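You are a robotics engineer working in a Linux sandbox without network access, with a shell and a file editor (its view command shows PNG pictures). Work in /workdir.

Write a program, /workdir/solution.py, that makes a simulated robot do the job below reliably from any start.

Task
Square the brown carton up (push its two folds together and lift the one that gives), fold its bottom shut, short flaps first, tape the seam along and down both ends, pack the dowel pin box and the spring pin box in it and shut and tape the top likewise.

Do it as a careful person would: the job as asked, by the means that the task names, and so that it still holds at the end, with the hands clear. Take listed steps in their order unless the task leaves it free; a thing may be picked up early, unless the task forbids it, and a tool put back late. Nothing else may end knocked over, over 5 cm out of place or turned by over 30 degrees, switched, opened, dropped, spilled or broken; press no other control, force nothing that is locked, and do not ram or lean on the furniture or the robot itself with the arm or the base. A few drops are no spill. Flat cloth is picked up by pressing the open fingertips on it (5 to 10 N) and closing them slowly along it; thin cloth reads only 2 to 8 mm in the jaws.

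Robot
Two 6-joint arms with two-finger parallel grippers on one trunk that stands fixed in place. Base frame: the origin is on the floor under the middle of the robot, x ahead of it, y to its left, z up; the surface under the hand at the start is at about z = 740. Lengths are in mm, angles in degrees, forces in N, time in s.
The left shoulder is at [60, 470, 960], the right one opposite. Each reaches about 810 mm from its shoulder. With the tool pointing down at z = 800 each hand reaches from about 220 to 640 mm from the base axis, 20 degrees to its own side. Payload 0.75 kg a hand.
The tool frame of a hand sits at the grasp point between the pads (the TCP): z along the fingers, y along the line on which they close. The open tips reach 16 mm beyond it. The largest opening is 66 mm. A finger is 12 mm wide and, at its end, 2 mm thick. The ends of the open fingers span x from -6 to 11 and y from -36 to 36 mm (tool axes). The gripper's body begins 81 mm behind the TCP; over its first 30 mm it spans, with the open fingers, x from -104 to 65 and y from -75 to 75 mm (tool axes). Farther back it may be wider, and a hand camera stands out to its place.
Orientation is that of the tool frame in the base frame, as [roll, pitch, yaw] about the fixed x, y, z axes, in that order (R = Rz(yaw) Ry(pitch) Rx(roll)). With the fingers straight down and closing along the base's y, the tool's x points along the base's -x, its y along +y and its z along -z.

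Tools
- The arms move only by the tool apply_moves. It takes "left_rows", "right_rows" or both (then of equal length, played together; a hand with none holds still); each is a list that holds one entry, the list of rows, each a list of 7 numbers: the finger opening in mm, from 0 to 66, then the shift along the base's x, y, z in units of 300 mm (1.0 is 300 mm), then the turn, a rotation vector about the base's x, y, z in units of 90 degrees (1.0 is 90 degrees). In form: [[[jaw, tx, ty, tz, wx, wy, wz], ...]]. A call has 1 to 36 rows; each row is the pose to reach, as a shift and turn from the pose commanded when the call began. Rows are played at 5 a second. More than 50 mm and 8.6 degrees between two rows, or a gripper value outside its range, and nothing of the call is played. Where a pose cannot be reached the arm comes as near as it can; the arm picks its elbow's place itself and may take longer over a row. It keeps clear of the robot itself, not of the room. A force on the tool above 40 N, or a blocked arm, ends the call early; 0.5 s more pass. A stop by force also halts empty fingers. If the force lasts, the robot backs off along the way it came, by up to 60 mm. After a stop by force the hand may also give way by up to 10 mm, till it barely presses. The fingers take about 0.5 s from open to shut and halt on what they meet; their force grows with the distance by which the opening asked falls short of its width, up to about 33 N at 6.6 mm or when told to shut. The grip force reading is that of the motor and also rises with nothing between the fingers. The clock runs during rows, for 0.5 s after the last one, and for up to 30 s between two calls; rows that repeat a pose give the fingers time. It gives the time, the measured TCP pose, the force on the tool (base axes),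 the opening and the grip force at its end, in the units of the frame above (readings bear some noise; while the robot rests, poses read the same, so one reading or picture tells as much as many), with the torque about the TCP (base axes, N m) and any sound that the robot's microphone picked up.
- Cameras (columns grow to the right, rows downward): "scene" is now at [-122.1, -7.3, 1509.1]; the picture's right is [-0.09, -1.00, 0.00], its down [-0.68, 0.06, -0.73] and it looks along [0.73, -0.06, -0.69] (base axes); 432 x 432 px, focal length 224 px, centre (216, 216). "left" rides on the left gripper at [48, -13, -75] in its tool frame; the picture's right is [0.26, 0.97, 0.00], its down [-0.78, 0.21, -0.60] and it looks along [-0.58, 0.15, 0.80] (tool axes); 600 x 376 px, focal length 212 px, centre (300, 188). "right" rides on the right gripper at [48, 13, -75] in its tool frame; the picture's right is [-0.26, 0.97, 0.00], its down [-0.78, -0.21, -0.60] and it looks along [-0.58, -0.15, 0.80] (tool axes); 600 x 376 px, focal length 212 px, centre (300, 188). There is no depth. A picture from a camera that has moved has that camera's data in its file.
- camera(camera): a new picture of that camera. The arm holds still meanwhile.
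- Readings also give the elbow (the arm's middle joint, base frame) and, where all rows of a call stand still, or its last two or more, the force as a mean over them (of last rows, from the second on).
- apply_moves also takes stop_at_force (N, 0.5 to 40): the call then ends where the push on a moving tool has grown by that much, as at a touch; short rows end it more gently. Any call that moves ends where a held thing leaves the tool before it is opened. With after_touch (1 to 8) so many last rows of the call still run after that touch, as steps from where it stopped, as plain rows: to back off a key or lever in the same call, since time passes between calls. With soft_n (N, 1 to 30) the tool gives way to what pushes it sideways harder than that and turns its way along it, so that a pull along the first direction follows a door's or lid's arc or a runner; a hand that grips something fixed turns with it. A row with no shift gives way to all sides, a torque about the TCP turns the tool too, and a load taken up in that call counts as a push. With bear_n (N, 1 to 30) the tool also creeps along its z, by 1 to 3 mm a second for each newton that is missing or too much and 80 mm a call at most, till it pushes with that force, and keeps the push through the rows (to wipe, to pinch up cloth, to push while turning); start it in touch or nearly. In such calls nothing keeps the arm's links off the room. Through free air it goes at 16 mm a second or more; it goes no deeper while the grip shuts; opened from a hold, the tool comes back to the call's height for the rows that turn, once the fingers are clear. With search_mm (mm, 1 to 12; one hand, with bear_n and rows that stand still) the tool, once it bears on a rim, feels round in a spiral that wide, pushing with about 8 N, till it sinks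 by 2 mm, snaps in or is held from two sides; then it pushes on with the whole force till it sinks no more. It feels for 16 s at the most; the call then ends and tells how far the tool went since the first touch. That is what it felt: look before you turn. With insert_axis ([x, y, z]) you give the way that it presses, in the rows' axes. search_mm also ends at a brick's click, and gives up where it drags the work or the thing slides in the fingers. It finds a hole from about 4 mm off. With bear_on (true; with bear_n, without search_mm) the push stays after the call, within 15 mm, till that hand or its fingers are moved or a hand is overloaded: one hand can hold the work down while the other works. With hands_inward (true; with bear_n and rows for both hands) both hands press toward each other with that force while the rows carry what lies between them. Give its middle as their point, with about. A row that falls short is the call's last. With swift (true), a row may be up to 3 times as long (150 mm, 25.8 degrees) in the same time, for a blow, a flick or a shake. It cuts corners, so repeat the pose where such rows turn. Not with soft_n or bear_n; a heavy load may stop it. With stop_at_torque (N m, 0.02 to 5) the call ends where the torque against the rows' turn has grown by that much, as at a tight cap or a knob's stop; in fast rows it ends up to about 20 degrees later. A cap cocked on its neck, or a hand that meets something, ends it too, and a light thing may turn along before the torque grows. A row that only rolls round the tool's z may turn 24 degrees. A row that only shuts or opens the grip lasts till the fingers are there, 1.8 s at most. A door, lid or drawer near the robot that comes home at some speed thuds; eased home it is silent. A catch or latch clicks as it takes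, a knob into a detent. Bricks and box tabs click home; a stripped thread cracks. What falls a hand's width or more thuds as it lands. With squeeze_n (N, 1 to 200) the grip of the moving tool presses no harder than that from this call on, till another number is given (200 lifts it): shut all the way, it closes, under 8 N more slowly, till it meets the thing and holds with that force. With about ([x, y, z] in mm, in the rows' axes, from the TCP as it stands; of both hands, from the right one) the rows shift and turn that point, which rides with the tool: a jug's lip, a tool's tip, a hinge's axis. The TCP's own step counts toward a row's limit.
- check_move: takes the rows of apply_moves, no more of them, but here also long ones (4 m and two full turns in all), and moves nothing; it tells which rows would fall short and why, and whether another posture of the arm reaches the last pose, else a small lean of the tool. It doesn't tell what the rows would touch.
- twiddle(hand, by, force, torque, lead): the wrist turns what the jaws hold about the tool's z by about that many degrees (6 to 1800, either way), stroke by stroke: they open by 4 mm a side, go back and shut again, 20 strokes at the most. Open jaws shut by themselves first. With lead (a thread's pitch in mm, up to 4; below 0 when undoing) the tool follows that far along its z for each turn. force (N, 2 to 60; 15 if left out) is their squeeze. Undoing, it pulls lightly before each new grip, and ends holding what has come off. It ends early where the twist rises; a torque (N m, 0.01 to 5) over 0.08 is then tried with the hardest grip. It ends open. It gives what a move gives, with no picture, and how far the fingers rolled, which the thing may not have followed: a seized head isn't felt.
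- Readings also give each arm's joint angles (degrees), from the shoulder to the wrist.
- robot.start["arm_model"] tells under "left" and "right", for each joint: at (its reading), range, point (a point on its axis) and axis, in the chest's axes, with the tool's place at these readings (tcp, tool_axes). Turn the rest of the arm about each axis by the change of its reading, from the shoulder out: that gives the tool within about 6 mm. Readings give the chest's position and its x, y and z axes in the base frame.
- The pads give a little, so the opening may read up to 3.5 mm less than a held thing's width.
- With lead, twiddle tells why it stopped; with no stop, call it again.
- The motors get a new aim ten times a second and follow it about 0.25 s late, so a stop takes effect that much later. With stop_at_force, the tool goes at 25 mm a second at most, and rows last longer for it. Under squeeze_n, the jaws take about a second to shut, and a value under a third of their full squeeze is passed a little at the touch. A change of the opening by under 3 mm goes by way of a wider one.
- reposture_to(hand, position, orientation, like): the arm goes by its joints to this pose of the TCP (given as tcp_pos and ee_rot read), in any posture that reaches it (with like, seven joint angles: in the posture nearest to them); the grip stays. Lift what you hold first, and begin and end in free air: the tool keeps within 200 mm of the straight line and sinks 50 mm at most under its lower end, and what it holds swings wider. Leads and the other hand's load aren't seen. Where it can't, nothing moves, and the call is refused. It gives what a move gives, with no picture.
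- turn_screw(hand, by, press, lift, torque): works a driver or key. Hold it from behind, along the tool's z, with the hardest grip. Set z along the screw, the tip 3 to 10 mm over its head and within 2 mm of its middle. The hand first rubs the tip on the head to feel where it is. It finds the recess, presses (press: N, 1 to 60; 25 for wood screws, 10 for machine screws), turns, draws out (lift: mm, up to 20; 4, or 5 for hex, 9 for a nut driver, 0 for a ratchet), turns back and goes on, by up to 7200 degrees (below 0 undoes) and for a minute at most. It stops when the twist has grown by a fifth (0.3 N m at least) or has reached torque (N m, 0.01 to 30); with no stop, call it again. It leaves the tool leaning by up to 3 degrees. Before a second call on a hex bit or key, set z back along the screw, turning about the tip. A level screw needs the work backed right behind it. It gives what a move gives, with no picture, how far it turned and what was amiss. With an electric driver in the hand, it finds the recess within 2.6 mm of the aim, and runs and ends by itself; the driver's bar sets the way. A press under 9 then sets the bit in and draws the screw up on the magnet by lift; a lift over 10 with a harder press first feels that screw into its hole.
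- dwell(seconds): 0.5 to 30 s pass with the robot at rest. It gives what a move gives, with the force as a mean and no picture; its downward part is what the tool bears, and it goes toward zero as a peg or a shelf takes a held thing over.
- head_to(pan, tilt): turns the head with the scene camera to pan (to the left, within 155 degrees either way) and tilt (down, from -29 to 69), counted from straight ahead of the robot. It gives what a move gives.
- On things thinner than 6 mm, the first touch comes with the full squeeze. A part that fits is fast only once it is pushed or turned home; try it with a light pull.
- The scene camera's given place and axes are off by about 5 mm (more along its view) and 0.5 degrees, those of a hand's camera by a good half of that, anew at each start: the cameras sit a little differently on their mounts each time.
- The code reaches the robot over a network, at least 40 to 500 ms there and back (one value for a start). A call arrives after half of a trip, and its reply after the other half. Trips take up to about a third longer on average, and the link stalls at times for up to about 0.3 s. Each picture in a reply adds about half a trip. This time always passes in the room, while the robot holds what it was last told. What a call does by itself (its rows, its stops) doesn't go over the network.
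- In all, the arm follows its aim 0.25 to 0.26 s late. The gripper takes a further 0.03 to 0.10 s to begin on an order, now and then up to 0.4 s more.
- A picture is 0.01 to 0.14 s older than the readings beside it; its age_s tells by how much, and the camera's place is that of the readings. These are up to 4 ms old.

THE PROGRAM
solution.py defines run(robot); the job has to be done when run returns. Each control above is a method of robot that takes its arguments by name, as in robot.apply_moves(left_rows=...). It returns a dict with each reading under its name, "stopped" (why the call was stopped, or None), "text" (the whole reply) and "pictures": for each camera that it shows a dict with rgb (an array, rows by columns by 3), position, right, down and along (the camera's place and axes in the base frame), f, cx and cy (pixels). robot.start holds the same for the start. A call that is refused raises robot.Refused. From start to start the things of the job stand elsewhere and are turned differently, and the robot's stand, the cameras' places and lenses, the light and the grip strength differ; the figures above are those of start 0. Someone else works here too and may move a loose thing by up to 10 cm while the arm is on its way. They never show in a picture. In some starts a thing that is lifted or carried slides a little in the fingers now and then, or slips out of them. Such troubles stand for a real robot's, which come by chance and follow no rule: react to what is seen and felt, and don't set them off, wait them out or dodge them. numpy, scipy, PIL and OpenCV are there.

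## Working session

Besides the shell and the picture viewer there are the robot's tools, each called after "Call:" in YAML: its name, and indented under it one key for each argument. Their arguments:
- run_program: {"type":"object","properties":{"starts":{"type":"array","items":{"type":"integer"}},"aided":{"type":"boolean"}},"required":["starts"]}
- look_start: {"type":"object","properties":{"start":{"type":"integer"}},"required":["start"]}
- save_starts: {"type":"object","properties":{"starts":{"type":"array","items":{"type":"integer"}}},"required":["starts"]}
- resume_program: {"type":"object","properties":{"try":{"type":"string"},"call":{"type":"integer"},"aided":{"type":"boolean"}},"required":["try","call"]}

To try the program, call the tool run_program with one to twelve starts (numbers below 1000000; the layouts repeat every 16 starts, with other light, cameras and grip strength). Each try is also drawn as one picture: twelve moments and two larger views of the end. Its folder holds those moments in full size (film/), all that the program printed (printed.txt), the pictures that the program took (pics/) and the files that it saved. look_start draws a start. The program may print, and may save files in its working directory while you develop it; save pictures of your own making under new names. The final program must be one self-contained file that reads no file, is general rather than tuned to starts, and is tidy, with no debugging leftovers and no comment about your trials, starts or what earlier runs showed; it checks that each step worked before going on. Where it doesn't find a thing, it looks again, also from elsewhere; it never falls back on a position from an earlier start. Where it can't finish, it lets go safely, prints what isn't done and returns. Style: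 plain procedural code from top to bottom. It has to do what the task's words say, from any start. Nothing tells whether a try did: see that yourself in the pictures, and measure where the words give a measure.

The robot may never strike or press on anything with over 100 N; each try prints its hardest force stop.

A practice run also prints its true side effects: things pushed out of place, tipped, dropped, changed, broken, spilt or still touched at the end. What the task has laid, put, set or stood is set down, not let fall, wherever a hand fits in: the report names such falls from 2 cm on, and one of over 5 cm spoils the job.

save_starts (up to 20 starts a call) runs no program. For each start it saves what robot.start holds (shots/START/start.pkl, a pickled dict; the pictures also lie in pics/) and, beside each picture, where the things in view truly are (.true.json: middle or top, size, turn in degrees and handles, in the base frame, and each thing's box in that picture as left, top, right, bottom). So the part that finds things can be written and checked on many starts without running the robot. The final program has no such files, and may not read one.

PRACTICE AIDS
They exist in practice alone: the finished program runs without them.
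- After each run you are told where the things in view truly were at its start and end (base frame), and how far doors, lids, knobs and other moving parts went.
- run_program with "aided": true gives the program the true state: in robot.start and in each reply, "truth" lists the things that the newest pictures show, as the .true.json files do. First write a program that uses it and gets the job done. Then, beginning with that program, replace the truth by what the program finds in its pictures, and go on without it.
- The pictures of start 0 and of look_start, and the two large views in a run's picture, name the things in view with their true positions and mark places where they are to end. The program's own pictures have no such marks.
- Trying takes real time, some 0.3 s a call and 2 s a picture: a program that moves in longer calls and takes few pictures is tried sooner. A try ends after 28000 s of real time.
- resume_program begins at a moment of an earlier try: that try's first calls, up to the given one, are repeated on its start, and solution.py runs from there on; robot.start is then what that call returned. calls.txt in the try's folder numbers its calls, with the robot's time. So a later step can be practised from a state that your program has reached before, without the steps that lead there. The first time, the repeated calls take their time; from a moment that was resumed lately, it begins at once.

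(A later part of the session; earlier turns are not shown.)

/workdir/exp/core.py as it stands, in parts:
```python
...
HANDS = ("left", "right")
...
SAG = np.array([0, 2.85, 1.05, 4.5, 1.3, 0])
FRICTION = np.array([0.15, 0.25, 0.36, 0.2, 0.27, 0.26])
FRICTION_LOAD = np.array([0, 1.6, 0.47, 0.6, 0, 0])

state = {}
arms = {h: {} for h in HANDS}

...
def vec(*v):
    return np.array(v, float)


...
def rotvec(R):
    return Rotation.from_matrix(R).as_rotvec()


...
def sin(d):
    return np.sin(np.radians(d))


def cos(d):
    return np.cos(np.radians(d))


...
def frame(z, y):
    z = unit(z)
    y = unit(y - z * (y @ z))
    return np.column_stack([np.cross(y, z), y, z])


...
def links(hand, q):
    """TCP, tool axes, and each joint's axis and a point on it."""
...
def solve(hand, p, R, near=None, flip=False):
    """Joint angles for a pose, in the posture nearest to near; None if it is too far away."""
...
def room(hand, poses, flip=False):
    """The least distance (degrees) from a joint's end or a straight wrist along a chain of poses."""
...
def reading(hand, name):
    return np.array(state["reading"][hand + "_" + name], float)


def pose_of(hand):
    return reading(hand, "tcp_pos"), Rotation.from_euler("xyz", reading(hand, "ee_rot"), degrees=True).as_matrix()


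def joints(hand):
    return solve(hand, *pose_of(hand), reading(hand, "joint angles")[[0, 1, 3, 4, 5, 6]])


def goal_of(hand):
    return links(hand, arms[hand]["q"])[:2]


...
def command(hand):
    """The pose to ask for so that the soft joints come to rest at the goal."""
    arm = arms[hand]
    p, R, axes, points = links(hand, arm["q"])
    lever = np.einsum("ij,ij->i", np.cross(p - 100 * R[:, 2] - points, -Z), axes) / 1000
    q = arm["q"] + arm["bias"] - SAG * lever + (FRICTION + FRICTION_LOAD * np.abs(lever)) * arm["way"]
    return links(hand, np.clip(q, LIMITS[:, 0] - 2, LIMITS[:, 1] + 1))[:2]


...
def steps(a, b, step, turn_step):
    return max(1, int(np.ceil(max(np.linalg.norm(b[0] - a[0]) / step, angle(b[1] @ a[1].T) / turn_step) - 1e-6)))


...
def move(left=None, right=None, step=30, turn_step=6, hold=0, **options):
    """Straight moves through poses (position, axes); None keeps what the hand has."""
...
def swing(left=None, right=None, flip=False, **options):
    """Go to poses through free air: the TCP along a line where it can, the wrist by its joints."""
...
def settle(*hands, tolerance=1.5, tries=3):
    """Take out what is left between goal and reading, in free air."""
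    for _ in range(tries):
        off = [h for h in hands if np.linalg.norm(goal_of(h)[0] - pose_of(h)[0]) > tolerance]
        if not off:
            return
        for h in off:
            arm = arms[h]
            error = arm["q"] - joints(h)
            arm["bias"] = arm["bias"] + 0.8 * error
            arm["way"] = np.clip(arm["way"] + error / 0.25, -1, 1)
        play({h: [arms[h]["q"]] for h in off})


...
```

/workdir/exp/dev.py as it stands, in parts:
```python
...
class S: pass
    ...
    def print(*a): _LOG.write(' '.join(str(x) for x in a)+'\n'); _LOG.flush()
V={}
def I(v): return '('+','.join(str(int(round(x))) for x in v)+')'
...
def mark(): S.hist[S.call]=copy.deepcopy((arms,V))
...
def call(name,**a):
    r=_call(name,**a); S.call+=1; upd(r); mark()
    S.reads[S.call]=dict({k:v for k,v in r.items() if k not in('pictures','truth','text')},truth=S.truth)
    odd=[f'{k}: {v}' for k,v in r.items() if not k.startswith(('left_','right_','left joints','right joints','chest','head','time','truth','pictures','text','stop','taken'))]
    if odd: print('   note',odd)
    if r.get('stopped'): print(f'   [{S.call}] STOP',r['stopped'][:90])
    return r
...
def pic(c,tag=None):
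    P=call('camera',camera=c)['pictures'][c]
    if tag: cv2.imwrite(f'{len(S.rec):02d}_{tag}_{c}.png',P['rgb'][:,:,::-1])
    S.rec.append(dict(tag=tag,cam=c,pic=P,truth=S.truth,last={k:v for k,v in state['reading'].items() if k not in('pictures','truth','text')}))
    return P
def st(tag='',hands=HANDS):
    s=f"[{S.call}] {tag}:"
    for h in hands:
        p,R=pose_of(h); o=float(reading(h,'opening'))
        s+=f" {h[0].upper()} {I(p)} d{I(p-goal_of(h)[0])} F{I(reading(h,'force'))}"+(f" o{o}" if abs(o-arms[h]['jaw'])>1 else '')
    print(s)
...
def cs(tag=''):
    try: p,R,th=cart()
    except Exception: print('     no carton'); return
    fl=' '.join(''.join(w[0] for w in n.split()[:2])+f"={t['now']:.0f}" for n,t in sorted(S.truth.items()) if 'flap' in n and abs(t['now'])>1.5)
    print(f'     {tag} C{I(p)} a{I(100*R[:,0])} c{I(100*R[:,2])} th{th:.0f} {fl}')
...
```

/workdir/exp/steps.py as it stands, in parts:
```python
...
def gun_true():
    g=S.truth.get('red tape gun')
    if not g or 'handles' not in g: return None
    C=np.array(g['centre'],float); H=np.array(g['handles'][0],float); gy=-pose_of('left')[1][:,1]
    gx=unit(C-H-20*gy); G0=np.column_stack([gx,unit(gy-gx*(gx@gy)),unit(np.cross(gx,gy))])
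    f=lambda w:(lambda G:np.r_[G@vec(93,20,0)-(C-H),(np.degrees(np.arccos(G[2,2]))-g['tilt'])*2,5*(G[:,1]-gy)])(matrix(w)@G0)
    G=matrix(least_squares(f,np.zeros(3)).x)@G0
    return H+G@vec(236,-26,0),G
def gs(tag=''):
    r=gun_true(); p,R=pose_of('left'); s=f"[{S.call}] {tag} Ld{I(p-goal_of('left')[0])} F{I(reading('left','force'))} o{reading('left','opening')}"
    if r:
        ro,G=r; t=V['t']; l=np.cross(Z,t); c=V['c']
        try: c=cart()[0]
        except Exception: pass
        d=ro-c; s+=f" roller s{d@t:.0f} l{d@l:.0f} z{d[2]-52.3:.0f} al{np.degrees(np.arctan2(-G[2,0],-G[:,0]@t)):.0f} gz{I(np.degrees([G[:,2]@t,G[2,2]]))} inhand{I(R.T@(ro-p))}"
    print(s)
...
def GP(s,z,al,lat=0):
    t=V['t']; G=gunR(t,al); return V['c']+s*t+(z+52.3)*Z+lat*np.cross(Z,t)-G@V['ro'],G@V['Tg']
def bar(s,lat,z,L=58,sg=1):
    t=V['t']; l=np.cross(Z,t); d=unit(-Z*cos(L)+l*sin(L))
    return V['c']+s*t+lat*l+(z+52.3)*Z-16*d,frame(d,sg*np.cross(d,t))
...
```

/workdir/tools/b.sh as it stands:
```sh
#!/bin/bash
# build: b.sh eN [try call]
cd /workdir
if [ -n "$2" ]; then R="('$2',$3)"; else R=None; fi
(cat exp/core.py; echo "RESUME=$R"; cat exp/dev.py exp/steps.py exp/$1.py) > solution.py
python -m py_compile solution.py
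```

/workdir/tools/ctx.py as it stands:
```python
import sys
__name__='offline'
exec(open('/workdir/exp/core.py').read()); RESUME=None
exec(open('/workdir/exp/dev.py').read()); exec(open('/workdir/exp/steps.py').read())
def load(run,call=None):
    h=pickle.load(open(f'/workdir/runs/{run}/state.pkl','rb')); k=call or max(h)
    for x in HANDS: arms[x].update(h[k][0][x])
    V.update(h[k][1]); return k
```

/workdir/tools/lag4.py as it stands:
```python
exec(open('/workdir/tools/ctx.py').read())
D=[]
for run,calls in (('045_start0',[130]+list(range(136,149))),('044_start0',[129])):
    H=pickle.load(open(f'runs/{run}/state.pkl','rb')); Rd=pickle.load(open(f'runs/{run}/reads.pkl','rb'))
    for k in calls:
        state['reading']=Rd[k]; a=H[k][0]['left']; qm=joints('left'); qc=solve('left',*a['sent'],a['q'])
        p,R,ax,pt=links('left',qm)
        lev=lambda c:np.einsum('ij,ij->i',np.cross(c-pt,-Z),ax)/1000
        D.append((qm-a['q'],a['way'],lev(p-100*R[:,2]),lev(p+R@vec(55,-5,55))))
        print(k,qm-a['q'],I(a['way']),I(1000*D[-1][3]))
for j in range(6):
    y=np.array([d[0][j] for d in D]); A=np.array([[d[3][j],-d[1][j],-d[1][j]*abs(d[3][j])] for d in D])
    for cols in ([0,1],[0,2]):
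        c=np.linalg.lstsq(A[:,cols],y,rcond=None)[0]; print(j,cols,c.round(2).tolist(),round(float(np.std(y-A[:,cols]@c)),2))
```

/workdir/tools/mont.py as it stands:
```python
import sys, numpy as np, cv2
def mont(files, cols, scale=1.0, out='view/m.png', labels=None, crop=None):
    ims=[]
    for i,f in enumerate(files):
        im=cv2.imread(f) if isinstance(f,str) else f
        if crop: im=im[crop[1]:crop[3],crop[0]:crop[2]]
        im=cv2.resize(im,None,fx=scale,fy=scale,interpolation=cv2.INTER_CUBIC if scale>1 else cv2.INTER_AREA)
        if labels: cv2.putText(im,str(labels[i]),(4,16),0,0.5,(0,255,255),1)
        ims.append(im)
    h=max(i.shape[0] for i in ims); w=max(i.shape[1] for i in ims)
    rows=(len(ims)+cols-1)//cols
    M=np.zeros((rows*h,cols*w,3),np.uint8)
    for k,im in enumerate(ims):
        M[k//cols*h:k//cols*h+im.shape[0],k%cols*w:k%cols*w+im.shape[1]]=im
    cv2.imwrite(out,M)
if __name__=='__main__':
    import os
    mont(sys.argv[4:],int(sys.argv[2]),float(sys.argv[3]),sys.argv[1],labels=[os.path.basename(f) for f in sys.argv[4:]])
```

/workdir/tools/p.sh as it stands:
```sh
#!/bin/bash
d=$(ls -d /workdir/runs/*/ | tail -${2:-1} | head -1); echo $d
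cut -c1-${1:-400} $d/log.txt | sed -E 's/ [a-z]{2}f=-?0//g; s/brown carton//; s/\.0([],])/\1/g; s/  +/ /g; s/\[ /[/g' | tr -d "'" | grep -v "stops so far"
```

```bash
cd /workdir; cat > /tmp/a.py <<'E'
exec(open('/workdir/tools/ctx.py').read())
for run,calls in (('044_start0',[118,122,126,129]),('045_start0',[130,136,139,142,143,146])):
    H=pickle.load(open(f'runs/{run}/state.pkl','rb')); Rd=pickle.load(open(f'runs/{run}/reads.pkl','rb'))
    for k in calls:
        state['reading']=Rd[k]; a=H[k][0]['left']; qm=joints('left'); qc=solve('left',*a['sent'],a['q'])
        print(k,'goal',I(a['q']),'bias',a['bias'],'meas-cmd',qm-qc,'read-meas',reading('left','joint angles')[[0,1,3,4,5,6]]-qm)
E
python /tmp/a.py; grep -n "" runs/045_start0/calls.txt | sed -n 112,132p | cut -c1-150
```

```text
118 goal (38,58,31,27,98,-101) bias [ 0.7  1.   0.7 -1.2 -1.9  0.9] meas-cmd [ -0.2   5.3 -11.    1.2   6.6   2.8] read-meas [ 0.1 -0.1  0.4 -0.1 -0.3 -0.2]
122 goal (39,25,108,0,47,-140) bias [ 0.7  1.   0.7 -1.2 -1.9  0.9] meas-cmd [-0.2  0.1 -2.5  0.1  4.1 -0.8] read-meas [ 0.   0.1 -0.1 -0.   0.  -0. ]
126 goal (39,30,109,0,41,-140) bias [ 0.3  0.7  1.8 -0.2 -4.   0.6] meas-cmd [-0.3 -0.7 -1.7  0.1  4.2 -0.6] read-meas [ 0.   0.1 -0.1 -0.  -0.1 -0.1]
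129 goal (39,8,85,0,87,-140) bias [ 0.3  0.7  1.8 -0.2 -4.   0.6] meas-cmd [-0.1  3.8 -2.8  0.1  3.9 -0.2] read-meas [ 0.   0.1 -0.  -0.1 -0.1 -0.1]
130 goal (65,21,52,11,57,26) bias [ 0.3  0.7  1.8 -0.2 -4.   0.6] meas-cmd [-0.4  1.2 -0.6  0.1  1.2 -1.6] read-meas [-0.   0.1 -0.3 -0.1  0.1 -0. ]
136 goal (67,23,49,6,59,27) bias [ 0.3  0.7  1.8 -0.2 -4.   0.6] meas-cmd [-0.1  3.4 -0.2 -0.2  0.4 -0.8] read-meas [-0.   0.1 -0.2  0.   0.1 -0.1]
139 goal (22,28,57,58,71,-13) bias [ 0.3  0.7  1.8 -0.2 -4.   0.6] meas-cmd [ 0.1  0.6 -0.  -0.7 -0.2 -0.1] read-meas [-0.   0.1 -0.  -0.   0.  -0. ]
142 goal (13,47,61,76,76,-32) bias [ 0.3  0.7  1.8 -0.2 -4.   0.6] meas-cmd [-0.3 -0.3  0.7 -0.2 -0.3 -0.9] read-meas [ 0.1  0.1 -0.2 -0.   0.1  0.1]
143 goal (10,59,53,85,83,-28) bias [ 0.3  0.7  1.8 -0.2 -4.   0.6] meas-cmd [ 0.2 -0.2  1.4 -0.4 -1.  -1.1] read-meas [ 0.1  0.2 -0.2 -0.   0.   0.1]
146 goal (29,26,44,34,73,-9) bias [ 0.3  0.7  1.8 -0.2 -4.   0.6] meas-cmd [-0.5  1.6 -1.8  0.5  1.2 -0.5] read-meas [-0.   0.1 -0.2  0.1  0.  -0.1]
112:112 170.2 s apply_moves
113:113 171.8 s apply_moves
114:114 172.6 s apply_moves
115:115 173.5 s apply_moves
116:116 175.1 s apply_moves
117:117 178.7 s apply_moves
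118:118 180.2 s apply_moves
119:119 182.1 s apply_moves
120:120 184.7 s apply_moves
121:121 185.9 s head_to
122:122 187.9 s apply_moves
123:123 189.0 s apply_moves
124:124 189.8 s apply_moves
125:125 191.3 s apply_moves
126:126 192.2 s apply_moves
127:127 194.1 s apply_moves
128:128 197.8 s apply_moves
129:129 201.1 s apply_moves
130:130 206.7 s apply_moves
131:131 206.8 s camera
132:132 209.4 s apply_moves
```

```bash
cd /workdir; cat > /tmp/a.py <<'E'
exec(open('/workdir/tools/ctx.py').read())
for run,calls in (('044_start0',range(110,127)),):
    H=pickle.load(open(f'runs/{run}/state.pkl','rb')); Rd=pickle.load(open(f'runs/{run}/reads.pkl','rb'))
    for k in calls:
        state['reading']=Rd[k]; s=str(k)
        for h in HANDS:
            a=H[k][0][h]; p,R=pose_of(h); qc=solve(h,*a['sent'],a['q'])
            s+=f" | {I(p-a['sent'][0])} {np.degrees(rotvec(R@a['sent'][1].T))} q{I(a['q'])}"
        print(s)
print([k for k in Rd[118] if k!='truth'])
E
python /tmp/a.py; head -c 1500 runs/044_start0/printed.txt; grep -n -i "stop" runs/030_start0/calls.txt | head
```

```text
110 | (5,-6,-2) [ 2.2  1.7 -0.6] q(56,-3,95,9,50,-127) | (6,6,-11) [-0.3  1.  -1. ] q(26,18,68,38,91,28)
111 | (0,2,3) [-0.   0.9 -1. ] q(41,13,82,24,70,-59) | (4,3,-3) [-0.1  2.5  0.4] q(36,-3,101,23,64,-56)
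112 | (0,1,3) [-0.1  1.  -0.7] q(41,13,82,24,70,-59) | (3,3,-4) [-0.4  2.2  0.7] q(36,-3,101,23,64,-56)
113 | (0,0,10) [-0.7  1.  -0.5] q(41,20,99,31,48,-72) | (2,2,8) [0.5 0.7 1. ] q(36,7,118,33,40,-71)
114 | (-1,4,5) [-0.2  1.  -0.1] q(41,20,99,31,48,-72) | (2,1,-5) [-0.2  2.2  0.9] q(36,7,118,33,40,-71)
115 | (-2,4,5) [-0.2  1.3 -0.4] q(41,20,99,31,48,-72) | (1,1,-5) [-0.3  2.2  0.9] q(36,7,118,33,40,-71)
116 | (4,11,2) [0.5 1.5 0.2] q(44,23,94,29,48,-68) | (1,-10,0) [-0.2  2.1 -0.2] q(40,10,114,31,40,-67)
117 | (14,11,6) [0.9 0.8 1.5] q(41,55,36,28,94,-100) | (-2,-1,5) [ 0.7  0.7 -0.3] q(69,6,120,-27,33,51)
118 | (1,-1,4) [ 0.4  1.6 -0.3] q(38,58,31,27,98,-101) | (3,2,-2) [-0.5  0.3  0.5] q(72,2,125,-29,32,56)
119 | (7,0,-9) [ 1.   2.3 -0.3] q(39,43,29,29,112,-93) | (1,3,-6) [-1.   0.4  1. ] q(70,-14,112,-17,59,37)
120 | (1,-1,0) [ 1.9  2.8 -0.1] q(36,3,97,0,79,-144) | (-1,2,5) [ 0.4 -0.5  0.4] q(33,-2,95,0,88,33)
121 | (0,0,-1) [ 2.1  2.7 -0.3] q(36,3,97,0,79,-144) | (-1,1,5) [ 0.4 -0.5  0.3] q(33,-2,95,0,88,33)
122 | (3,-1,9) [ 1.1  1.4 -0.5] q(39,25,108,0,47,-140) | (0,1,5) [ 0.5 -0.5  0.3] q(33,-2,95,0,88,33)
123 | (-2,2,-6) [ 2.2  2.7 -0.2] q(39,25,108,0,47,-140) | (0,1,6) [ 0.5 -0.5  0.3] q(33,-2,95,0,88,33)
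124 | (-2,3,-5) [ 2.1  2.6 -0.1] q(39,25,108,0,47,-140) | (0,1,6) [ 0.5 -0.5  0.3] q(33,-2,95,0,88,33)
125 | (3,0,11) [ 1.   1.3 -0.1] q(39,30,109,0,41,-140) | (0,1,6) [ 0.5 -0.5  0.2] q(33,-2,95,0,88,33)
126 | (2,1,11) [ 1.   1.4 -0.2] q(39,30,109,0,41,-140) | (0,1,6) [ 0.5 -0.5  0.2] q(33,-2,95,0,88,33)
['stopped', 'time_s', 'left_tcp_pos', 'left_ee_rot', 'left_force', 'left_wrist_torque', 'left_opening', 'left_grip_force', 'left_joint angles', 'left_elbow', 'right_tcp_pos', 'right_ee_rot', 'right_force', 'right_wrist_torque', 'right_opening', 'right_grip_force', 'right_joint angles', 'right_elbow', "left joints allow a turn about the tool's z of", "right joints allow a turn about the tool's z of", 'chest position', 'chest axes', 'head pan, tilt', 'stops so far']
```

```bash
cd /workdir; cat > tools/layouts.py <<'E'
import json,glob,numpy as np
for s in range(16):
    T={}
    for f in glob.glob(f'shots/{s}/pics/*.true.json'):
        for t in json.load(open(f))['things']: T[t['name']]=t
    g=T['red tape gun']; i=T['brown carton inside']; th=i['yaw']+90; u=np.array([np.cos(np.radians(th)),np.sin(np.radians(th))]); v=np.array([-u[1],u[0]])
    c=np.array(i['top'][:2])+45*u-70*v
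    r=f"{s:2d} gun {g['centre'][0]:.0f},{g['centre'][1]:.0f} y{g['yaw']:.0f} flat {c[0]:.0f},{c[1]:.0f} th{th:.0f}"
    for n in('dowel','spring'):
        b=T.get(n+' pin box')
        if b:
            p=np.array(b['centre'][:2]); d=min(np.linalg.norm(p-[60,470*k]) for k in(1,-1)); k=1 if p[1]>0 else -1
            be=np.degrees(np.arctan2(p[1]-470*k,p[0]-60))
            r+=f" | {n[0]} {p[0]:.0f},{p[1]:.0f} yaw{b['yaw']:.0f} d{d:.0f} rel{(b['yaw']-be+90)%180-90:.0f}"
    print(r,[ (n,t['centre'][:2]) for n,t in T.items() if not any(w in n for w in('carton','pin box','tape gun')) and 'centre' in t and t['centre'][1]>-480])
E
python tools/layouts.py
```

```text
 0 gun 415,239 y2 flat 388,-109 th-11 | d 597,88 yaw96 d659 rel-49 | s 580,-133 yaw153 d620 rel-60 []
 1 gun 415,139 y2 flat 377,-110 th0 | d 626,-119 yaw172 d666 rel-40 | s 625,-216 yaw-158 d619 rel-2 []Traceback (most recent call last):
  File "/workdir/tools/layouts.py", line 6, in <module>
    g=T['red tape gun']; i=T['brown carton inside']; th=i['yaw']+90; u=np.array([np.cos(np.radians(th)),np.sin(np.radians(th))]); v=np.array([-u[1],u[0]])
      ~^^^^^^^^^^^^^^^^
KeyError: 'red tape gun'
```

```bash
cd /workdir; sed -i "s/g=T\['red tape gun'\]/g=next(t for n,t in T.items() if 'tape gun' in n)/; s/r=f\"{s:2d} gun/r=f\"{s:2d} {g['name'][:-9]}/" tools/layouts.py; python tools/layouts.py
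```

```text
 0 red 415,239 y2 flat 388,-109 th-11 | d 597,88 yaw96 d659 rel-49 | s 580,-133 yaw153 d620 rel-60 []
 1 red 415,139 y2 flat 377,-110 th0 | d 626,-119 yaw172 d666 rel-40 | s 625,-216 yaw-158 d619 rel-2 []Traceback (most recent call last):
  File "/workdir/tools/layouts.py", line 6, in <module>
    g=next(t for n,t in T.items() if 'tape gun' in n); i=T['brown carton inside']; th=i['yaw']+90; u=np.array([np.cos(np.radians(th)),np.sin(np.radians(th))]); v=np.array([-u[1],u[0]])
StopIteration
```

```bash
cd /workdir; python - <<'E'
s=open('tools/layouts.py').read()
s=s.replace("g=next(t for n,t in T.items() if 'tape gun' in n)","g=next((t for n,t in T.items() if 'tape gun' in n),dict(name='none tape gun',centre=[0,0],yaw=0))")
open('tools/layouts.py','w').write(s)
E
python tools/layouts.py; python tools/mont.py view/a.png 4 0.75 $(for s in 1 2 3 4 5 6 7 8 9 10 11 12; do ls shots/$s/pics/*scene.png; done)
```

```text
 0 red 415,239 y2 flat 388,-109 th-11 | d 597,88 yaw96 d659 rel-49 | s 580,-133 yaw153 d620 rel-60 []
 1 red 415,139 y2 flat 377,-110 th0 | d 626,-119 yaw172 d666 rel-40 | s 625,-216 yaw-158 d619 rel-2 []
 2 none 0,0 y0 flat 341,-13 th-8 | d 593,161 yaw121 d616 rel-29 | s 483,-173 yaw66 d517 rel31 []
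 3 red 410,440 y2 flat 432,183 th29 | d 632,224 yaw175 d623 rel18 | s 548,-23 yaw112 d662 rel70 [('short sleeve', [562.0, -448.0]), ('feed roller', [502.0, -392.0])]
 4 red 415,289 y2 flat 377,40 th0 | d 615,125 yaw81 d653 rel-67 | s 554,-173 yaw53 d576 rel22 []
 5 red 415,239 y2 flat 377,-10 th0 | d 586,10 yaw-95 d699 rel-54 | s 627,-136 yaw40 d658 rel9 []
 6 red 415,239 y2 flat 381,-104 th28 | d 590,51 yaw-166 d676 rel52 | s 637,-62 yaw-169 d707 rel-24 []
 7 red 415,339 y2 flat 317,29 th-1 | d 618,151 yaw77 d643 rel-73 | s 618,-65 yaw-155 d689 rel-11 []
 8 none 0,0 y0 flat 384,-75 th10 | d 594,82 yaw-163 d660 rel53 | s 585,-167 yaw-99 d606 rel51 []
 9 red 465,339 y2 flat 411,32 th-13 | d 655,101 yaw-58 d700 rel-26 | s 597,-150 yaw-152 d625 rel-3 []
10 red 430,336 y0 flat 399,-1 th11 | d 638,197 yaw149 d639 rel-6 | s 631,62 yaw-71 d702 rel-35 [('bronze bush', [502.0, -436.0])]
11 red 422,395 y4 flat 399,38 th-1 | d 597,185 yaw27 d608 rel55 | s 570,-1 yaw-54 d693 rel83 [('feed roller', [562.0, -392.0])]
12 red 415,439 y2 flat 380,157 th18 | d 608,69 yaw130 d679 rel-14 | s 575,235 yaw94 d566 rel-61 [('bronze bush', [502.0, -336.0]), ('feed roller', [562.0, -392.0])]
13 red 425,292 y2 flat 324,-11 th-12 | d 599,84 yaw-143 d663 rel73 | s 577,-148 yaw90 d609 rel58 []
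14 red 428,344 y1 flat 394,86 th-9 | d 625,68 yaw-4 d693 rel31 | s 610,-81 yaw18 d674 rel-17 []
15 red 452,336 y-1 flat 419,88 th34 | d 588,194 yaw-9 d596 rel19 | s 557,-144 yaw173 d594 rel-40 []
```

View /workdir/view/a.png

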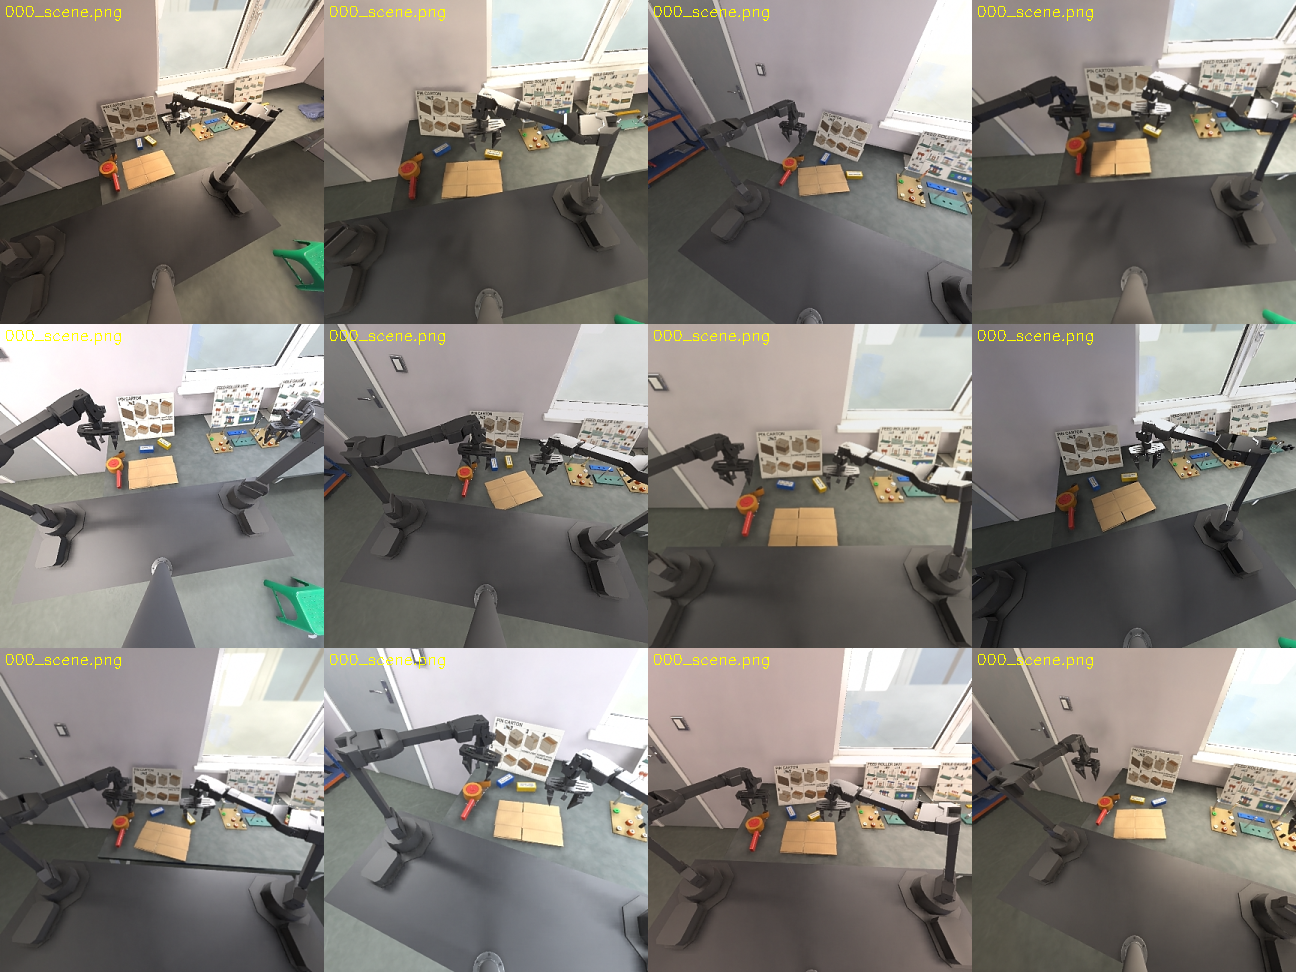

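```bash
cd /workdir; cat >> exp/steps.py <<'E'
def sync(h):
    arms[h].update(bias=np.zeros(6),way=np.zeros(6)); p,R=command(h)
    call('reposture_to',hand=h,position=p.tolist(),orientation=Rotation.from_matrix(R).as_euler('xyz',degrees=True).tolist(),like=np.insert(arms[h]['q'],2,0).tolist())
    arms[h]['sent']=(p,R); mark()
E
cat > exp/e20.py <<'E'
def main():
    sync('left'); sync('right'); st('sync')
    V['Tg']=frame(vec(sin(46),0,-cos(46)),-Y); V['ro']=V['Tg']@vec(138,26,131)
    p,R=goal_of('left'); move((p+70*Z,)); gs()
    P=GP(0,110,60,200); move(P); gs('turned')
    move(GP(-150,110,60)); gs('up'); pic('scene','up')
    for x in ((-170,70,75),(-160,0,85),(-150,-45,90),(-140,-45,90),(-145,0,85),(-160,80,70),(-60,90,60),(20,90,50),(100,90,40),(150,90,30),(160,0,25),(150,-35,25),(150,-35,10),(150,-35,45),(160,-35,65),(160,90,65),(0,90,70),(-150,90,65)):
        move(GP(*x),step=12,turn_step=3); gs(str(x))
    pic('scene','end')
E
tools/b.sh e20 runs/044_start0 129
```

```text
(no output)
```

Call:
resume_program:
  try: "runs/044_start0"
  call: 129
  aided: true

```text
start 0: the program ran to its end; ended at 213 s after 6 calls; force stops 0; side effects: tape gun is still touched; picture: runs/046_start0/film.png
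truly, at the start (base frame, mm): dowel pin box middle [597.0, 88.0, 757.0], turned 96.0 degrees; brown carton inside top [357.0, -32.0, 813.0], turned -101.0 degrees; spring pin box middle [580.0, -133.0, 757.0], turned 153.0 degrees; brown carton back wall middle [374.0, -177.0, 751.0], turned to 178.0 degrees (shut 90.0, open 0.0); brown carton back top flap middle [459.0, -194.0, 751.0], turned to 0.0 degrees (shut 90.0, open 0.0); brown carton back bottom flap middle [289.0, -161.0, 751.0], turned to 0.0 degrees (shut 90.0, open 0.0); red tape gun middle [415.0, 239.0, 769.0], turned 2.0 degrees; brown carton left bottom flap middle [326.0, 5.0, 748.0], turned to 0.0 degrees (shut 90.0, open 0.0); brown carton left wall middle [407.0, -10.0, 748.0], turned to 2.0 degrees (shut 90.0, open 0.0); brown carton front bottom flap middle [316.0, -24.0, 742.0], turned to 0.0 degrees (shut 90.0, open 0.0); brown carton front top flap middle [486.0, -56.0, 742.0], turned to 0.0 degrees (shut 90.0, open 0.0); brown carton left top flap middle [487.0, -26.0, 748.0], turned to 0.0 degrees (shut 90.0, open 0.0)
truly, at the end (base frame, mm): brown carton middle [297.0, 19.0, 861.0], turned -140.0 degrees; dowel pin box middle [597.0, 88.0, 757.0], turned 96.0 degrees; spring pin box middle [586.0, -135.0, 757.0], turned 154.0 degrees; red tape gun middle [245.0, -116.0, 1163.0], turned -137.0 degrees; brown carton back bottom flap middle [370.0, -71.0, 935.0], turned to 50.1 degrees (shut 90.0, open 0.0); brown carton right bottom flap middle [292.0, -80.0, 909.0], turned to 88.7 degrees (shut 90.0, open 0.0); brown carton back wall middle [388.0, -92.0, 861.0], turned to 91.2 degrees (shut 90.0, open 0.0); brown carton right wall middle [265.0, -102.0, 861.0], turned to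 88.8 degrees (shut 90.0, open 0.0); brown carton front bottom flap middle [314.0, -1.0, 936.0], turned to 47.7 degrees (shut 90.0, open 0.0); brown carton left bottom flap middle [392.0, 7.0, 910.0], turned to 87.5 degrees (shut 90.0, open 0.0); brown carton back top flap middle [387.0, -92.0, 775.0], turned to 0.7 degrees (shut 90.0, open 0.0); brown carton right top flap middle [264.0, -102.0, 779.0], turned to 0.2 degrees (shut 90.0, open 0.0); brown carton left wall middle [420.0, 30.0, 861.0], turned to 88.8 degrees (shut 90.0, open 0.0); brown carton front top flap middle [297.0, 19.0, 775.0], turned to 0.8 degrees (shut 90.0, open 0.0); bronze bush middle [502.0, -536.0, 757.0], turned 90.0 degrees; brown carton left top flap middle [420.0, 30.0, 779.0], turned to 0.0 degrees (shut 90.0, open 0.0)
truly, parts that move: brown carton back wall turns from 90 (shut) to 0 (open) degrees: 178 at the start, 91.2 to 178 on the way, 91.2 at the end; brown carton back top flap turns from 90 (shut) to 0 (open) degrees: 0 at the start, 0 to 0.7 on the way, 0.7 at the end; brown carton back bottom flap turns from 90 (shut) to 0 (open) degrees: 0 at the start, 0 to 50.1 on the way, 50.1 at the end; brown carton left bottom flap turns from 90 (shut) to 0 (open) degrees: 0 at the start, 0 to 87.5 on the way, 87.5 at the end; brown carton left wall turns from 90 (shut) to 0 (open) degrees: 2 at the start, 2 to 88.8 on the way, 88.8 at the end; brown carton front bottom flap turns from 90 (shut) to 0 (open) degrees: 0 at the start, 0 to 47.7 on the way, 47.7 at the end; brown carton front top flap turns from 90 (shut) to 0 (open) degrees: 0 at the start, 0 to 0.8 on the way, 0.8 at the end; brown carton left top flap turns from 90 (shut) to 0 (open) degrees: 0 at the start, 0 to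 0 on the way, 0 at the end
```

```bash
cd /workdir; tools/p.sh
```

```text
/workdir/runs/046_start0/
[131] sync: L (374,219,1022) d(1,-1,-10) F(13,-10,0) o21.8 R (352,-279,1053) d(2,1,3) F(5,4,3)
[132] Ld(0,-1,-5) F(-8,7,-12) o21.8 roller s268 l50 z54 al124 gz(34,39) inhand(142,47,127)
[133] turned Ld(1,0,-6) F(9,-6,3) o21.8 roller s2 l197 z103 al62 gz(0,-2) inhand(135,26,134)
[134] up Ld(0,-2,-8) F(-8,18,-17) o21.8 roller s-154 l-2 z101 al62 gz(1,-2) inhand(138,22,134)
Traceback (most recent call last):
 File "solution.py", line 354, in run
 try: main()
 ~~~~^^
 File "solution.py", line 434, in main
 move(GP(*x),step=12,turn_step=3); gs(str(x))
 ~~~~^^^^^^^^^^^^^^^^^^^^^^^^^^^^
 File "solution.py", line 229, in move
 raise Trouble(f"the {h} hand cannot reach {then[h][0].round()}")
<run_path>.Trouble: the left hand cannot reach [236. -138. 1174.]
```

```bash
cd /workdir; cat > exp/e20.py <<'E'
def main():
    W=((-150,60,65),(-150,0,80),(-145,-45,90),(-135,-45,90),(-140,0,80),(-150,75,62),(-60,90,60),(20,90,50),(100,90,40),(150,90,30),(160,0,25),(150,-35,25),(150,-35,10),(150,-35,45),(160,-35,65),(160,90,65),(0,90,65),(-140,90,60))
    print([round(room('left',[GP(*x)])) for x in W])
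    for x in W:
        move(GP(*x),step=12,turn_step=3); gs(str(x))
    pic('scene','end')
E
tools/b.sh e20 runs/046_start0 135
```

```text
(no output)
```

Call:
resume_program:
  try: "runs/046_start0"
  call: 135
  aided: true

```text
start 0: the program ran to its end; ended at 252 s after 19 calls; force stops 0; side effects: tape gun is still touched; picture: runs/047_start0/film.png
truly, at the start (base frame, mm): dowel pin box middle [597.0, 88.0, 757.0], turned 96.0 degrees; brown carton inside top [357.0, -32.0, 813.0], turned -101.0 degrees; spring pin box middle [580.0, -133.0, 757.0], turned 153.0 degrees; brown carton back wall middle [374.0, -177.0, 751.0], turned to 178.0 degrees (shut 90.0, open 0.0); brown carton back top flap middle [459.0, -194.0, 751.0], turned to 0.0 degrees (shut 90.0, open 0.0); brown carton back bottom flap middle [289.0, -161.0, 751.0], turned to 0.0 degrees (shut 90.0, open 0.0); red tape gun middle [415.0, 239.0, 769.0], turned 2.0 degrees; brown carton left bottom flap middle [326.0, 5.0, 748.0], turned to 0.0 degrees (shut 90.0, open 0.0); brown carton left wall middle [407.0, -10.0, 748.0], turned to 2.0 degrees (shut 90.0, open 0.0); brown carton front bottom flap middle [316.0, -24.0, 742.0], turned to 0.0 degrees (shut 90.0, open 0.0); brown carton front top flap middle [486.0, -56.0, 742.0], turned to 0.0 degrees (shut 90.0, open 0.0); brown carton left top flap middle [487.0, -26.0, 748.0], turned to 0.0 degrees (shut 90.0, open 0.0)
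truly, at the end (base frame, mm): brown carton middle [297.0, 19.0, 861.0], turned -140.0 degrees; dowel pin box middle [597.0, 88.0, 757.0], turned 96.0 degrees; spring pin box middle [586.0, -135.0, 757.0], turned 154.0 degrees; red tape gun middle [255.0, -109.0, 1145.0], turned -136.0 degrees; brown carton back bottom flap middle [370.0, -71.0, 935.0], turned to 50.1 degrees (shut 90.0, open 0.0); brown carton right bottom flap middle [292.0, -80.0, 909.0], turned to 88.7 degrees (shut 90.0, open 0.0); brown carton front bottom flap middle [314.0, -1.0, 936.0], turned to 47.7 degrees (shut 90.0, open 0.0); brown carton back wall middle [388.0, -92.0, 861.0], turned to 91.2 degrees (shut 90.0, open 0.0); brown carton right wall middle [265.0, -102.0, 861.0], turned to 88.8 degrees (shut 90.0, open 0.0); brown carton left bottom flap middle [392.0, 7.0, 910.0], turned to 87.5 degrees (shut 90.0, open 0.0); brown carton back top flap middle [387.0, -92.0, 775.0], turned to 0.7 degrees (shut 90.0, open 0.0); brown carton right top flap middle [264.0, -102.0, 779.0], turned to 0.2 degrees (shut 90.0, open 0.0); brown carton left wall middle [420.0, 30.0, 861.0], turned to 88.8 degrees (shut 90.0, open 0.0); brown carton front top flap middle [297.0, 19.0, 775.0], turned to 0.8 degrees (shut 90.0, open 0.0); bronze bush middle [502.0, -536.0, 757.0], turned 90.0 degrees; brown carton left top flap middle [420.0, 30.0, 779.0], turned to 0.0 degrees (shut 90.0, open 0.0)
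truly, parts that move: brown carton back wall turns from 90 (shut) to 0 (open) degrees: 178 at the start, 91.2 to 178 on the way, 91.2 at the end; brown carton back top flap turns from 90 (shut) to 0 (open) degrees: 0 at the start, 0 to 0.7 on the way, 0.7 at the end; brown carton back bottom flap turns from 90 (shut) to 0 (open) degrees: 0 at the start, 0 to 50.1 on the way, 50.1 at the end; brown carton left bottom flap turns from 90 (shut) to 0 (open) degrees: 0 at the start, 0 to 87.5 on the way, 87.5 at the end; brown carton left wall turns from 90 (shut) to 0 (open) degrees: 2 at the start, 2 to 88.8 on the way, 88.8 at the end; brown carton front bottom flap turns from 90 (shut) to 0 (open) degrees: 0 at the start, 0 to 47.7 on the way, 47.7 at the end; brown carton front top flap turns from 90 (shut) to 0 (open) degrees: 0 at the start, 0 to 0.8 on the way, 0.8 at the end; brown carton left top flap turns from 90 (shut) to 0 (open) degrees: 0 at the start, 0 to 0 on the way, 0 at the end
```

```bash
cd /workdir; tools/p.sh; sed -i "s/for run,calls in .*/for run,calls in (('047_start0',range(136,154)),('046_start0',[132,133,134])):/" tools/lag4.py; python tools/lag4.py
```

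```text
/workdir/runs/047_start0/
[35, 31, 29, 32, 34, 34, 38, 43, 35, 21, 22, 21, 9, 35, 46, 20, 35, 33]
[136] (-150, 60, 65) Ld(0,-1,-14) F(10,-22,6) o21.8 roller s-153 l1 z45 al66 gz(1,-1) inhand(138,21,134)
[137] (-150, 0, 80) Ld(0,0,-7) F(-5,23,-14) o21.8 roller s-153 l2 z-10 al82 gz(1,-1) inhand(140,23,133)
[138] (-145, -45, 90) Ld(-2,1,-6) F(-2,20,-10) o21.8 roller s-150 l2 z-54 al91 gz(2,-1) inhand(140,21,134)
[139] (-135, -45, 90) Ld(-1,-1,-15) F(3,-28,1) o21.8 roller s-139 l4 z-63 al91 gz(2,0) inhand(141,20,134)
[140] (-140, 0, 80) Ld(2,0,-13) F(3,-15,-3) o21.8 roller s-141 l3 z-15 al82 gz(1,0) inhand(140,21,132)
[141] (-150, 75, 62) Ld(2,-1,-11) F(0,-2,-11) o21.8 roller s-151 l-1 z62 al64 gz(0,-1) inhand(139,22,134)
[142] (-60, 90, 60) Ld(2,-1,-13) F(9,-14,1) o21.8 roller s-58 l-1 z77 al62 gz(0,-1) inhand(136,24,133)
[143] (20, 90, 50) Ld(1,3,-8) F(-15,10,-13) o21.8 roller s28 l-2 z80 al53 gz(-1,-2) inhand(133,29,134)
[144] (100, 90, 40) Ld(-1,1,-7) F(-19,7,-11) o21.8 roller s106 l-4 z79 al43 gz(-2,-3) inhand(132,29,134)
[145] (150, 90, 30) Ld(0,1,-8) F(-24,5,-12) o21.8 roller s155 l-3 z78 al32 gz(-2,-3) inhand(133,29,133)
[146] (160, 0, 25) Ld(-2,0,-7) F(3,-1,0) o21.8 roller s167 l-5 z-15 al29 gz(-3,-2) inhand(131,34,133)
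[147] (150, -35, 25) Ld(-1,1,-8) F(4,0,0) o21.8 roller s157 l-2 z-50 al28 gz(-2,-2) inhand(132,33,132)
[148] (150, -35, 10) Ld(0,1,-7) F(-22,4,-2) o21.8 roller s156 l-5 z-51 al13 gz(-3,-2) inhand(132,33,132)
[149] (150, -35, 45) Ld(0,-1,-11) F(20,-6,-4) o21.8 roller s158 l-4 z-50 al48 gz(-2,-2) inhand(132,35,133)
[150] (160, -35, 65) Ld(1,1,-11) F(17,-8,-2) o21.8 roller s169 l-2 z-47 al67 gz(-1,-2) inhand(133,33,133)
[151] (160, 90, 65) Ld(0,0,-7) F(-19,10,-17) o21.8 roller s164 l-4 z82 al67 gz(0,-3) inhand(134,29,134)
[152] (0, 90, 65) Ld(1,-1,-12) F(15,-16,6) o21.8 roller s2 l-3 z77 al67 gz(0,-2) inhand(134,26,135)
[153] (-140, 90, 60) Ld(2,-1,-6) F(-4,9,-7) o21.8 roller s-139 l-4 z83 al62 gz(0,-2) inhand(136,24,134)
136 [ 0.1  0.8  0.6 -0.3  0.4 -0.5] (1,-1,1,-1,-1,1) (0,623,447,-48,155,-25)
137 [ 0.1  0.5  0.2 -0.1  0.3 -0.2] (1,1,-1,-1,1,1) (0,637,434,26,135,-12)
138 [ 0.1  0.1  0.6 -0.   0.1  0.2] (1,1,-1,-1,1,1) (0,638,413,70,107,-3)
139 [ 0.2  1.5 -0.6 -0.2  1.  -0.1] (-1,-1,1,1,-1,-1) (0,635,411,70,103,-2)
140 [-0.2  0.9  0.3  0.2  0.3 -1. ] (-1,-1,1,1,-1,-1) (0,632,433,22,133,-12)
141 [-0.1  0.8  0.2 -0.3  0.4 -0.5] (-1,-1,-1,1,1,-1) (0,620,448,-62,158,-28)
142 [ 0.2  0.8  0.3 -0.9  0.4 -0.1] (-1,-1,1,1,1,-1) (0,585,431,-100,140,-30)
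143 [-0.2  0.1  0.8 -0.4  0.4 -1.2] (-1,1,-1,1,1,-1) (0,549,393,-170,90,-37)
144 [ 0.  -0.1  0.8 -0.9  0.1 -1.1] (-1,1,-1,1,1,-1) (0,536,338,-212,47,-44)
145 [ 0.   0.   1.  -0.8 -0.1 -1.2] (-1,1,-1,1,1,1) (0,539,295,-234,30,-49)
146 [ 0.2 -0.2  1.1 -0.9 -0.6 -1. ] (-1,1,1,1,-1,-1) (0,539,281,-240,-43,-51)
147 [-0.   0.4  0.1 -1.   0.1 -0.8] (1,1,1,1,-1,-1) (0,536,275,-234,-67,-51)
148 [-0.1  0.3  0.2 -0.8 -0.2 -0.9] (-1,1,-1,1,1,1) (0,535,247,-240,-93,-55)
149 [ 0.2  0.8  0.3 -0.4 -0.3 -0.5] (1,-1,1,-1,-1,1) (0,546,332,-203,-14,-41)
150 [-0.1  0.7  0.4 -0.3  0.  -0.9] (1,-1,1,-1,-1,1) (0,562,389,-138,60,-26)
151 [ 0.2 -0.5  1.9 -0.4 -0.7 -1. ] (1,1,-1,-1,1,1) (0,563,370,-128,107,-26)
152 [-0.1  0.7  0.6 -0.   0.3 -0.8] (1,-1,1,-1,-1,1) (0,575,418,-95,132,-26)
153 [-0.   0.7 -0.5 -0.4  0.8 -0.6] (1,1,-1,-1,-1,1) (0,613,445,-74,159,-30)
132 [ 0.   0.7  0.1  0.   0.2 -0.1] (0,1,-1,0,1,0) (0,440,330,38,35,-1)
133 [-0.   0.5  0.2 -0.2  0.4 -0.9] (1,-1,1,-1,-1,1) (0,362,411,-128,114,-30)
134 [ 0.3  0.8 -0.2 -0.6  0.5 -0.4] (1,1,-1,-1,1,1) (0,618,437,-68,162,-30)
0 [0, 1] [0.0, -0.03] 0.13
0 [0, 2] [0.0, 0.0] 0.13
1 [0, 1] [0.95, 0.3] 0.32
1 [0, 2] [0.94, 0.54] 0.32
2 [0, 1] [0.98, 0.06] 0.55
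2 [0, 2] [0.98, 0.11] 0.55
3 [0, 1] [3.22, 0.05] 0.21
3 [0, 2] [3.0, 0.65] 0.2
4 [0, 1] [2.65, 0.08] 0.3
4 [0, 2] [2.63, 0.92] 0.3
5 [0, 1] [20.99, -0.0] 0.3
5 [0, 2] [20.93, 0.54] 0.3
```

```bash
cd /workdir
cat > tools/lag5.py <<'E'
exec(open('/workdir/tools/ctx.py').read())
D=[]
for run,calls in (('047_start0',range(136,154)),('046_start0',[133,134])):
    Rd=pickle.load(open(f'runs/{run}/reads.pkl','rb'))
    for k in calls:
        state['reading']=Rd[k]; S.truth=Rd[k]['truth']; qm=joints('left'); p,R,ax,pt=links('left',qm)
        D.append((qm,np.einsum('ij,ij->i',np.cross(p+R@vec(55,-5,55)-pt,-Z),ax)/1000,gun_true()[0]))
def f(x,reg=1):
    r=[]
    for q,l,ro in D:
        p,R=links('left',q+x[:6]*l)[:2]; r+=list(p+R@x[6:]-ro)
    return np.r_[r,reg*0.15*x[:6]*[1,3,3,1,1,0.2]]
s=least_squares(f,np.r_[np.zeros(6),136,26,133]); print(s.x,np.std(f(s.x,0)[:-6].reshape(-1,3),axis=0))
E
python tools/lag5.py
```

```text
[  0.    1.6  -2.7   8.4  10.7 -47.6 131.   21.6 132.7] [2.7 1.8 1.5]
```

```bash
cd /workdir; sed -i 's/\[1,3,3,1,1,0.2\]/[100,100,100,1,1,100]/' tools/lag5.py; python tools/lag5.py
```

```text
[  0.    0.2  -0.    8.8   8.   -0.  130.2  19.2 135.3] [3.1 2.1 1.4]
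```

```bash
cd /workdir; python - <<'E'
s=open('exp/core.py').read()
s=s.replace("""
state = {}""","""LOAD_LAG = np.array([0, 1.9, 2.0, 6.4, 5.3, 40])
LOAD_BEND = np.array([0, 0, 0, 17.5, 16, 0])

state = {}""")
s=s.replace("arms = {h: {} for h in HANDS}","arms = {h: {\"load\": (0, np.zeros(3))} for h in HANDS}")
s=s.replace('''def joints(hand):
    return solve(hand, *pose_of(hand), reading(hand, "joint angles")[[0, 1, 3, 4, 5, 6]])
''','''def levers(hand, q, point):
    """The lever (m) that a weight at a point of the tool has about each joint."""
    p, R, axes, points = links(hand, q)
    return np.einsum("ij,ij->i", np.cross(p + R @ point - points, -Z), axes) / 1000


def joints(hand):
    """The measured joint angles, with the bend that the hand's load adds beyond the motors."""
    q = solve(hand, *pose_of(hand), reading(hand, "joint angles")[[0, 1, 3, 4, 5, 6]])
    mass, point = arms[hand]["load"]
    return q + mass * LOAD_BEND * levers(hand, q, point)


def felt(hand):
    return links(hand, joints(hand))[:2]
''')
s=s.replace('''    p, R, axes, points = links(hand, arm["q"])
    lever = np.einsum("ij,ij->i", np.cross(p - 100 * R[:, 2] - points, -Z), axes) / 1000
    q = arm["q"] + arm["bias"] - SAG * lever + (FRICTION + FRICTION_LOAD * np.abs(lever)) * arm["way"]
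''','''    mass, point = arm["load"]
    own, load = levers(hand, arm["q"], -100 * Z), mass * levers(hand, arm["q"], point)
    droop = SAG * own + (LOAD_LAG + LOAD_BEND) * load
    q = arm["q"] + arm["bias"] - droop + (FRICTION + FRICTION_LOAD * np.abs(own + 0.5 * load)) * arm["way"]
''')
s=s.replace("np.linalg.norm(goal_of(h)[0] - pose_of(h)[0]) > tolerance","np.linalg.norm(goal_of(h)[0] - felt(h)[0]) > tolerance")
open('exp/core.py','w').write(s)
s=open('exp/steps.py').read()
s=s.replace('''s=f"[{S.call}] {tag} Ld{I(p-goal_of('left')[0])} F{I(reading('left','force'))} o{reading('left','opening')}"''','''p,R=felt('left'); s=f"[{S.call}] {tag} o{reading('left','opening')}"''')
s=s.replace('''        d=ro-c; s+=''','''        if 'ro' in V: d=p+R@V['Tg'].T@V['ro']-c; s+=f" felt{I((d@t,d@l,d[2]-52.3))}"
        d=ro-c; s+=''')
open('exp/steps.py','w').write(s)
E
cat > exp/e21.py <<'E'
def brace(s,z=-30,lean=25):
    t=V['t']; l=np.cross(Z,t); d=-Z*cos(lean)+t*sin(lean)
    return V['c']+s*t+(z+52.3)*Z-16*d,frame(d,V['sb']*l)
def main():
    arms['left']['load']=(0.5,vec(55,-5,55)); V['ro']=V['Tg']@vec(130,19,135); sync('left')
    move(GP(-120,110,60,60)); gs('wait')
    V['sg']=sg=max((1,-1),key=lambda s:room('right',[bar(60,35,70,58,s),bar(60,15,0,58,s)]))
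    for V['sb'] in(1,-1): print(V['sb'],room('right',[brace(-130,80),brace(-105)]),I(solve('right',*brace(-105))),brace(-105)[1][:,0])
    print(sg,room('right',[bar(60,35,70,58,sg),bar(60,15,0,58,sg)]),I(solve('right',*bar(60,15,0,58,sg))),bar(60,15,0,58,sg)[1][:,0])
    arms['right']['jaw']=0
    swing(None,bar(60,35,80,58,sg)); settle('right')
    move(None,[bar(60,lat,z,58,sg) for lat,z in((35,50),(30,30),(22,15),(15,0),(15,-6))],step=6); st('hold',['right']); cs()
    move([GP(-145,50,65),GP(-145,0,80),GP(-135,-55,90)],step=15,turn_step=4); gs('near'); pic('scene','near')
    for x in ((-115,-55,90),(-105,-55,90),(-95,-55,90),(-85,-55,90),(-85,-35,88),(-85,-15,85),(-92,-3,82),(-97,8,80),(-88,4,78),(-75,-6,75),(-45,-8,70),(-10,-8,62)):
        move(GP(*x),step=6,turn_step=2); gs(str(x))
    cs(); pic('scene','top')
E
tools/b.sh e21 runs/047_start0 154
```

```text
(no output)
```

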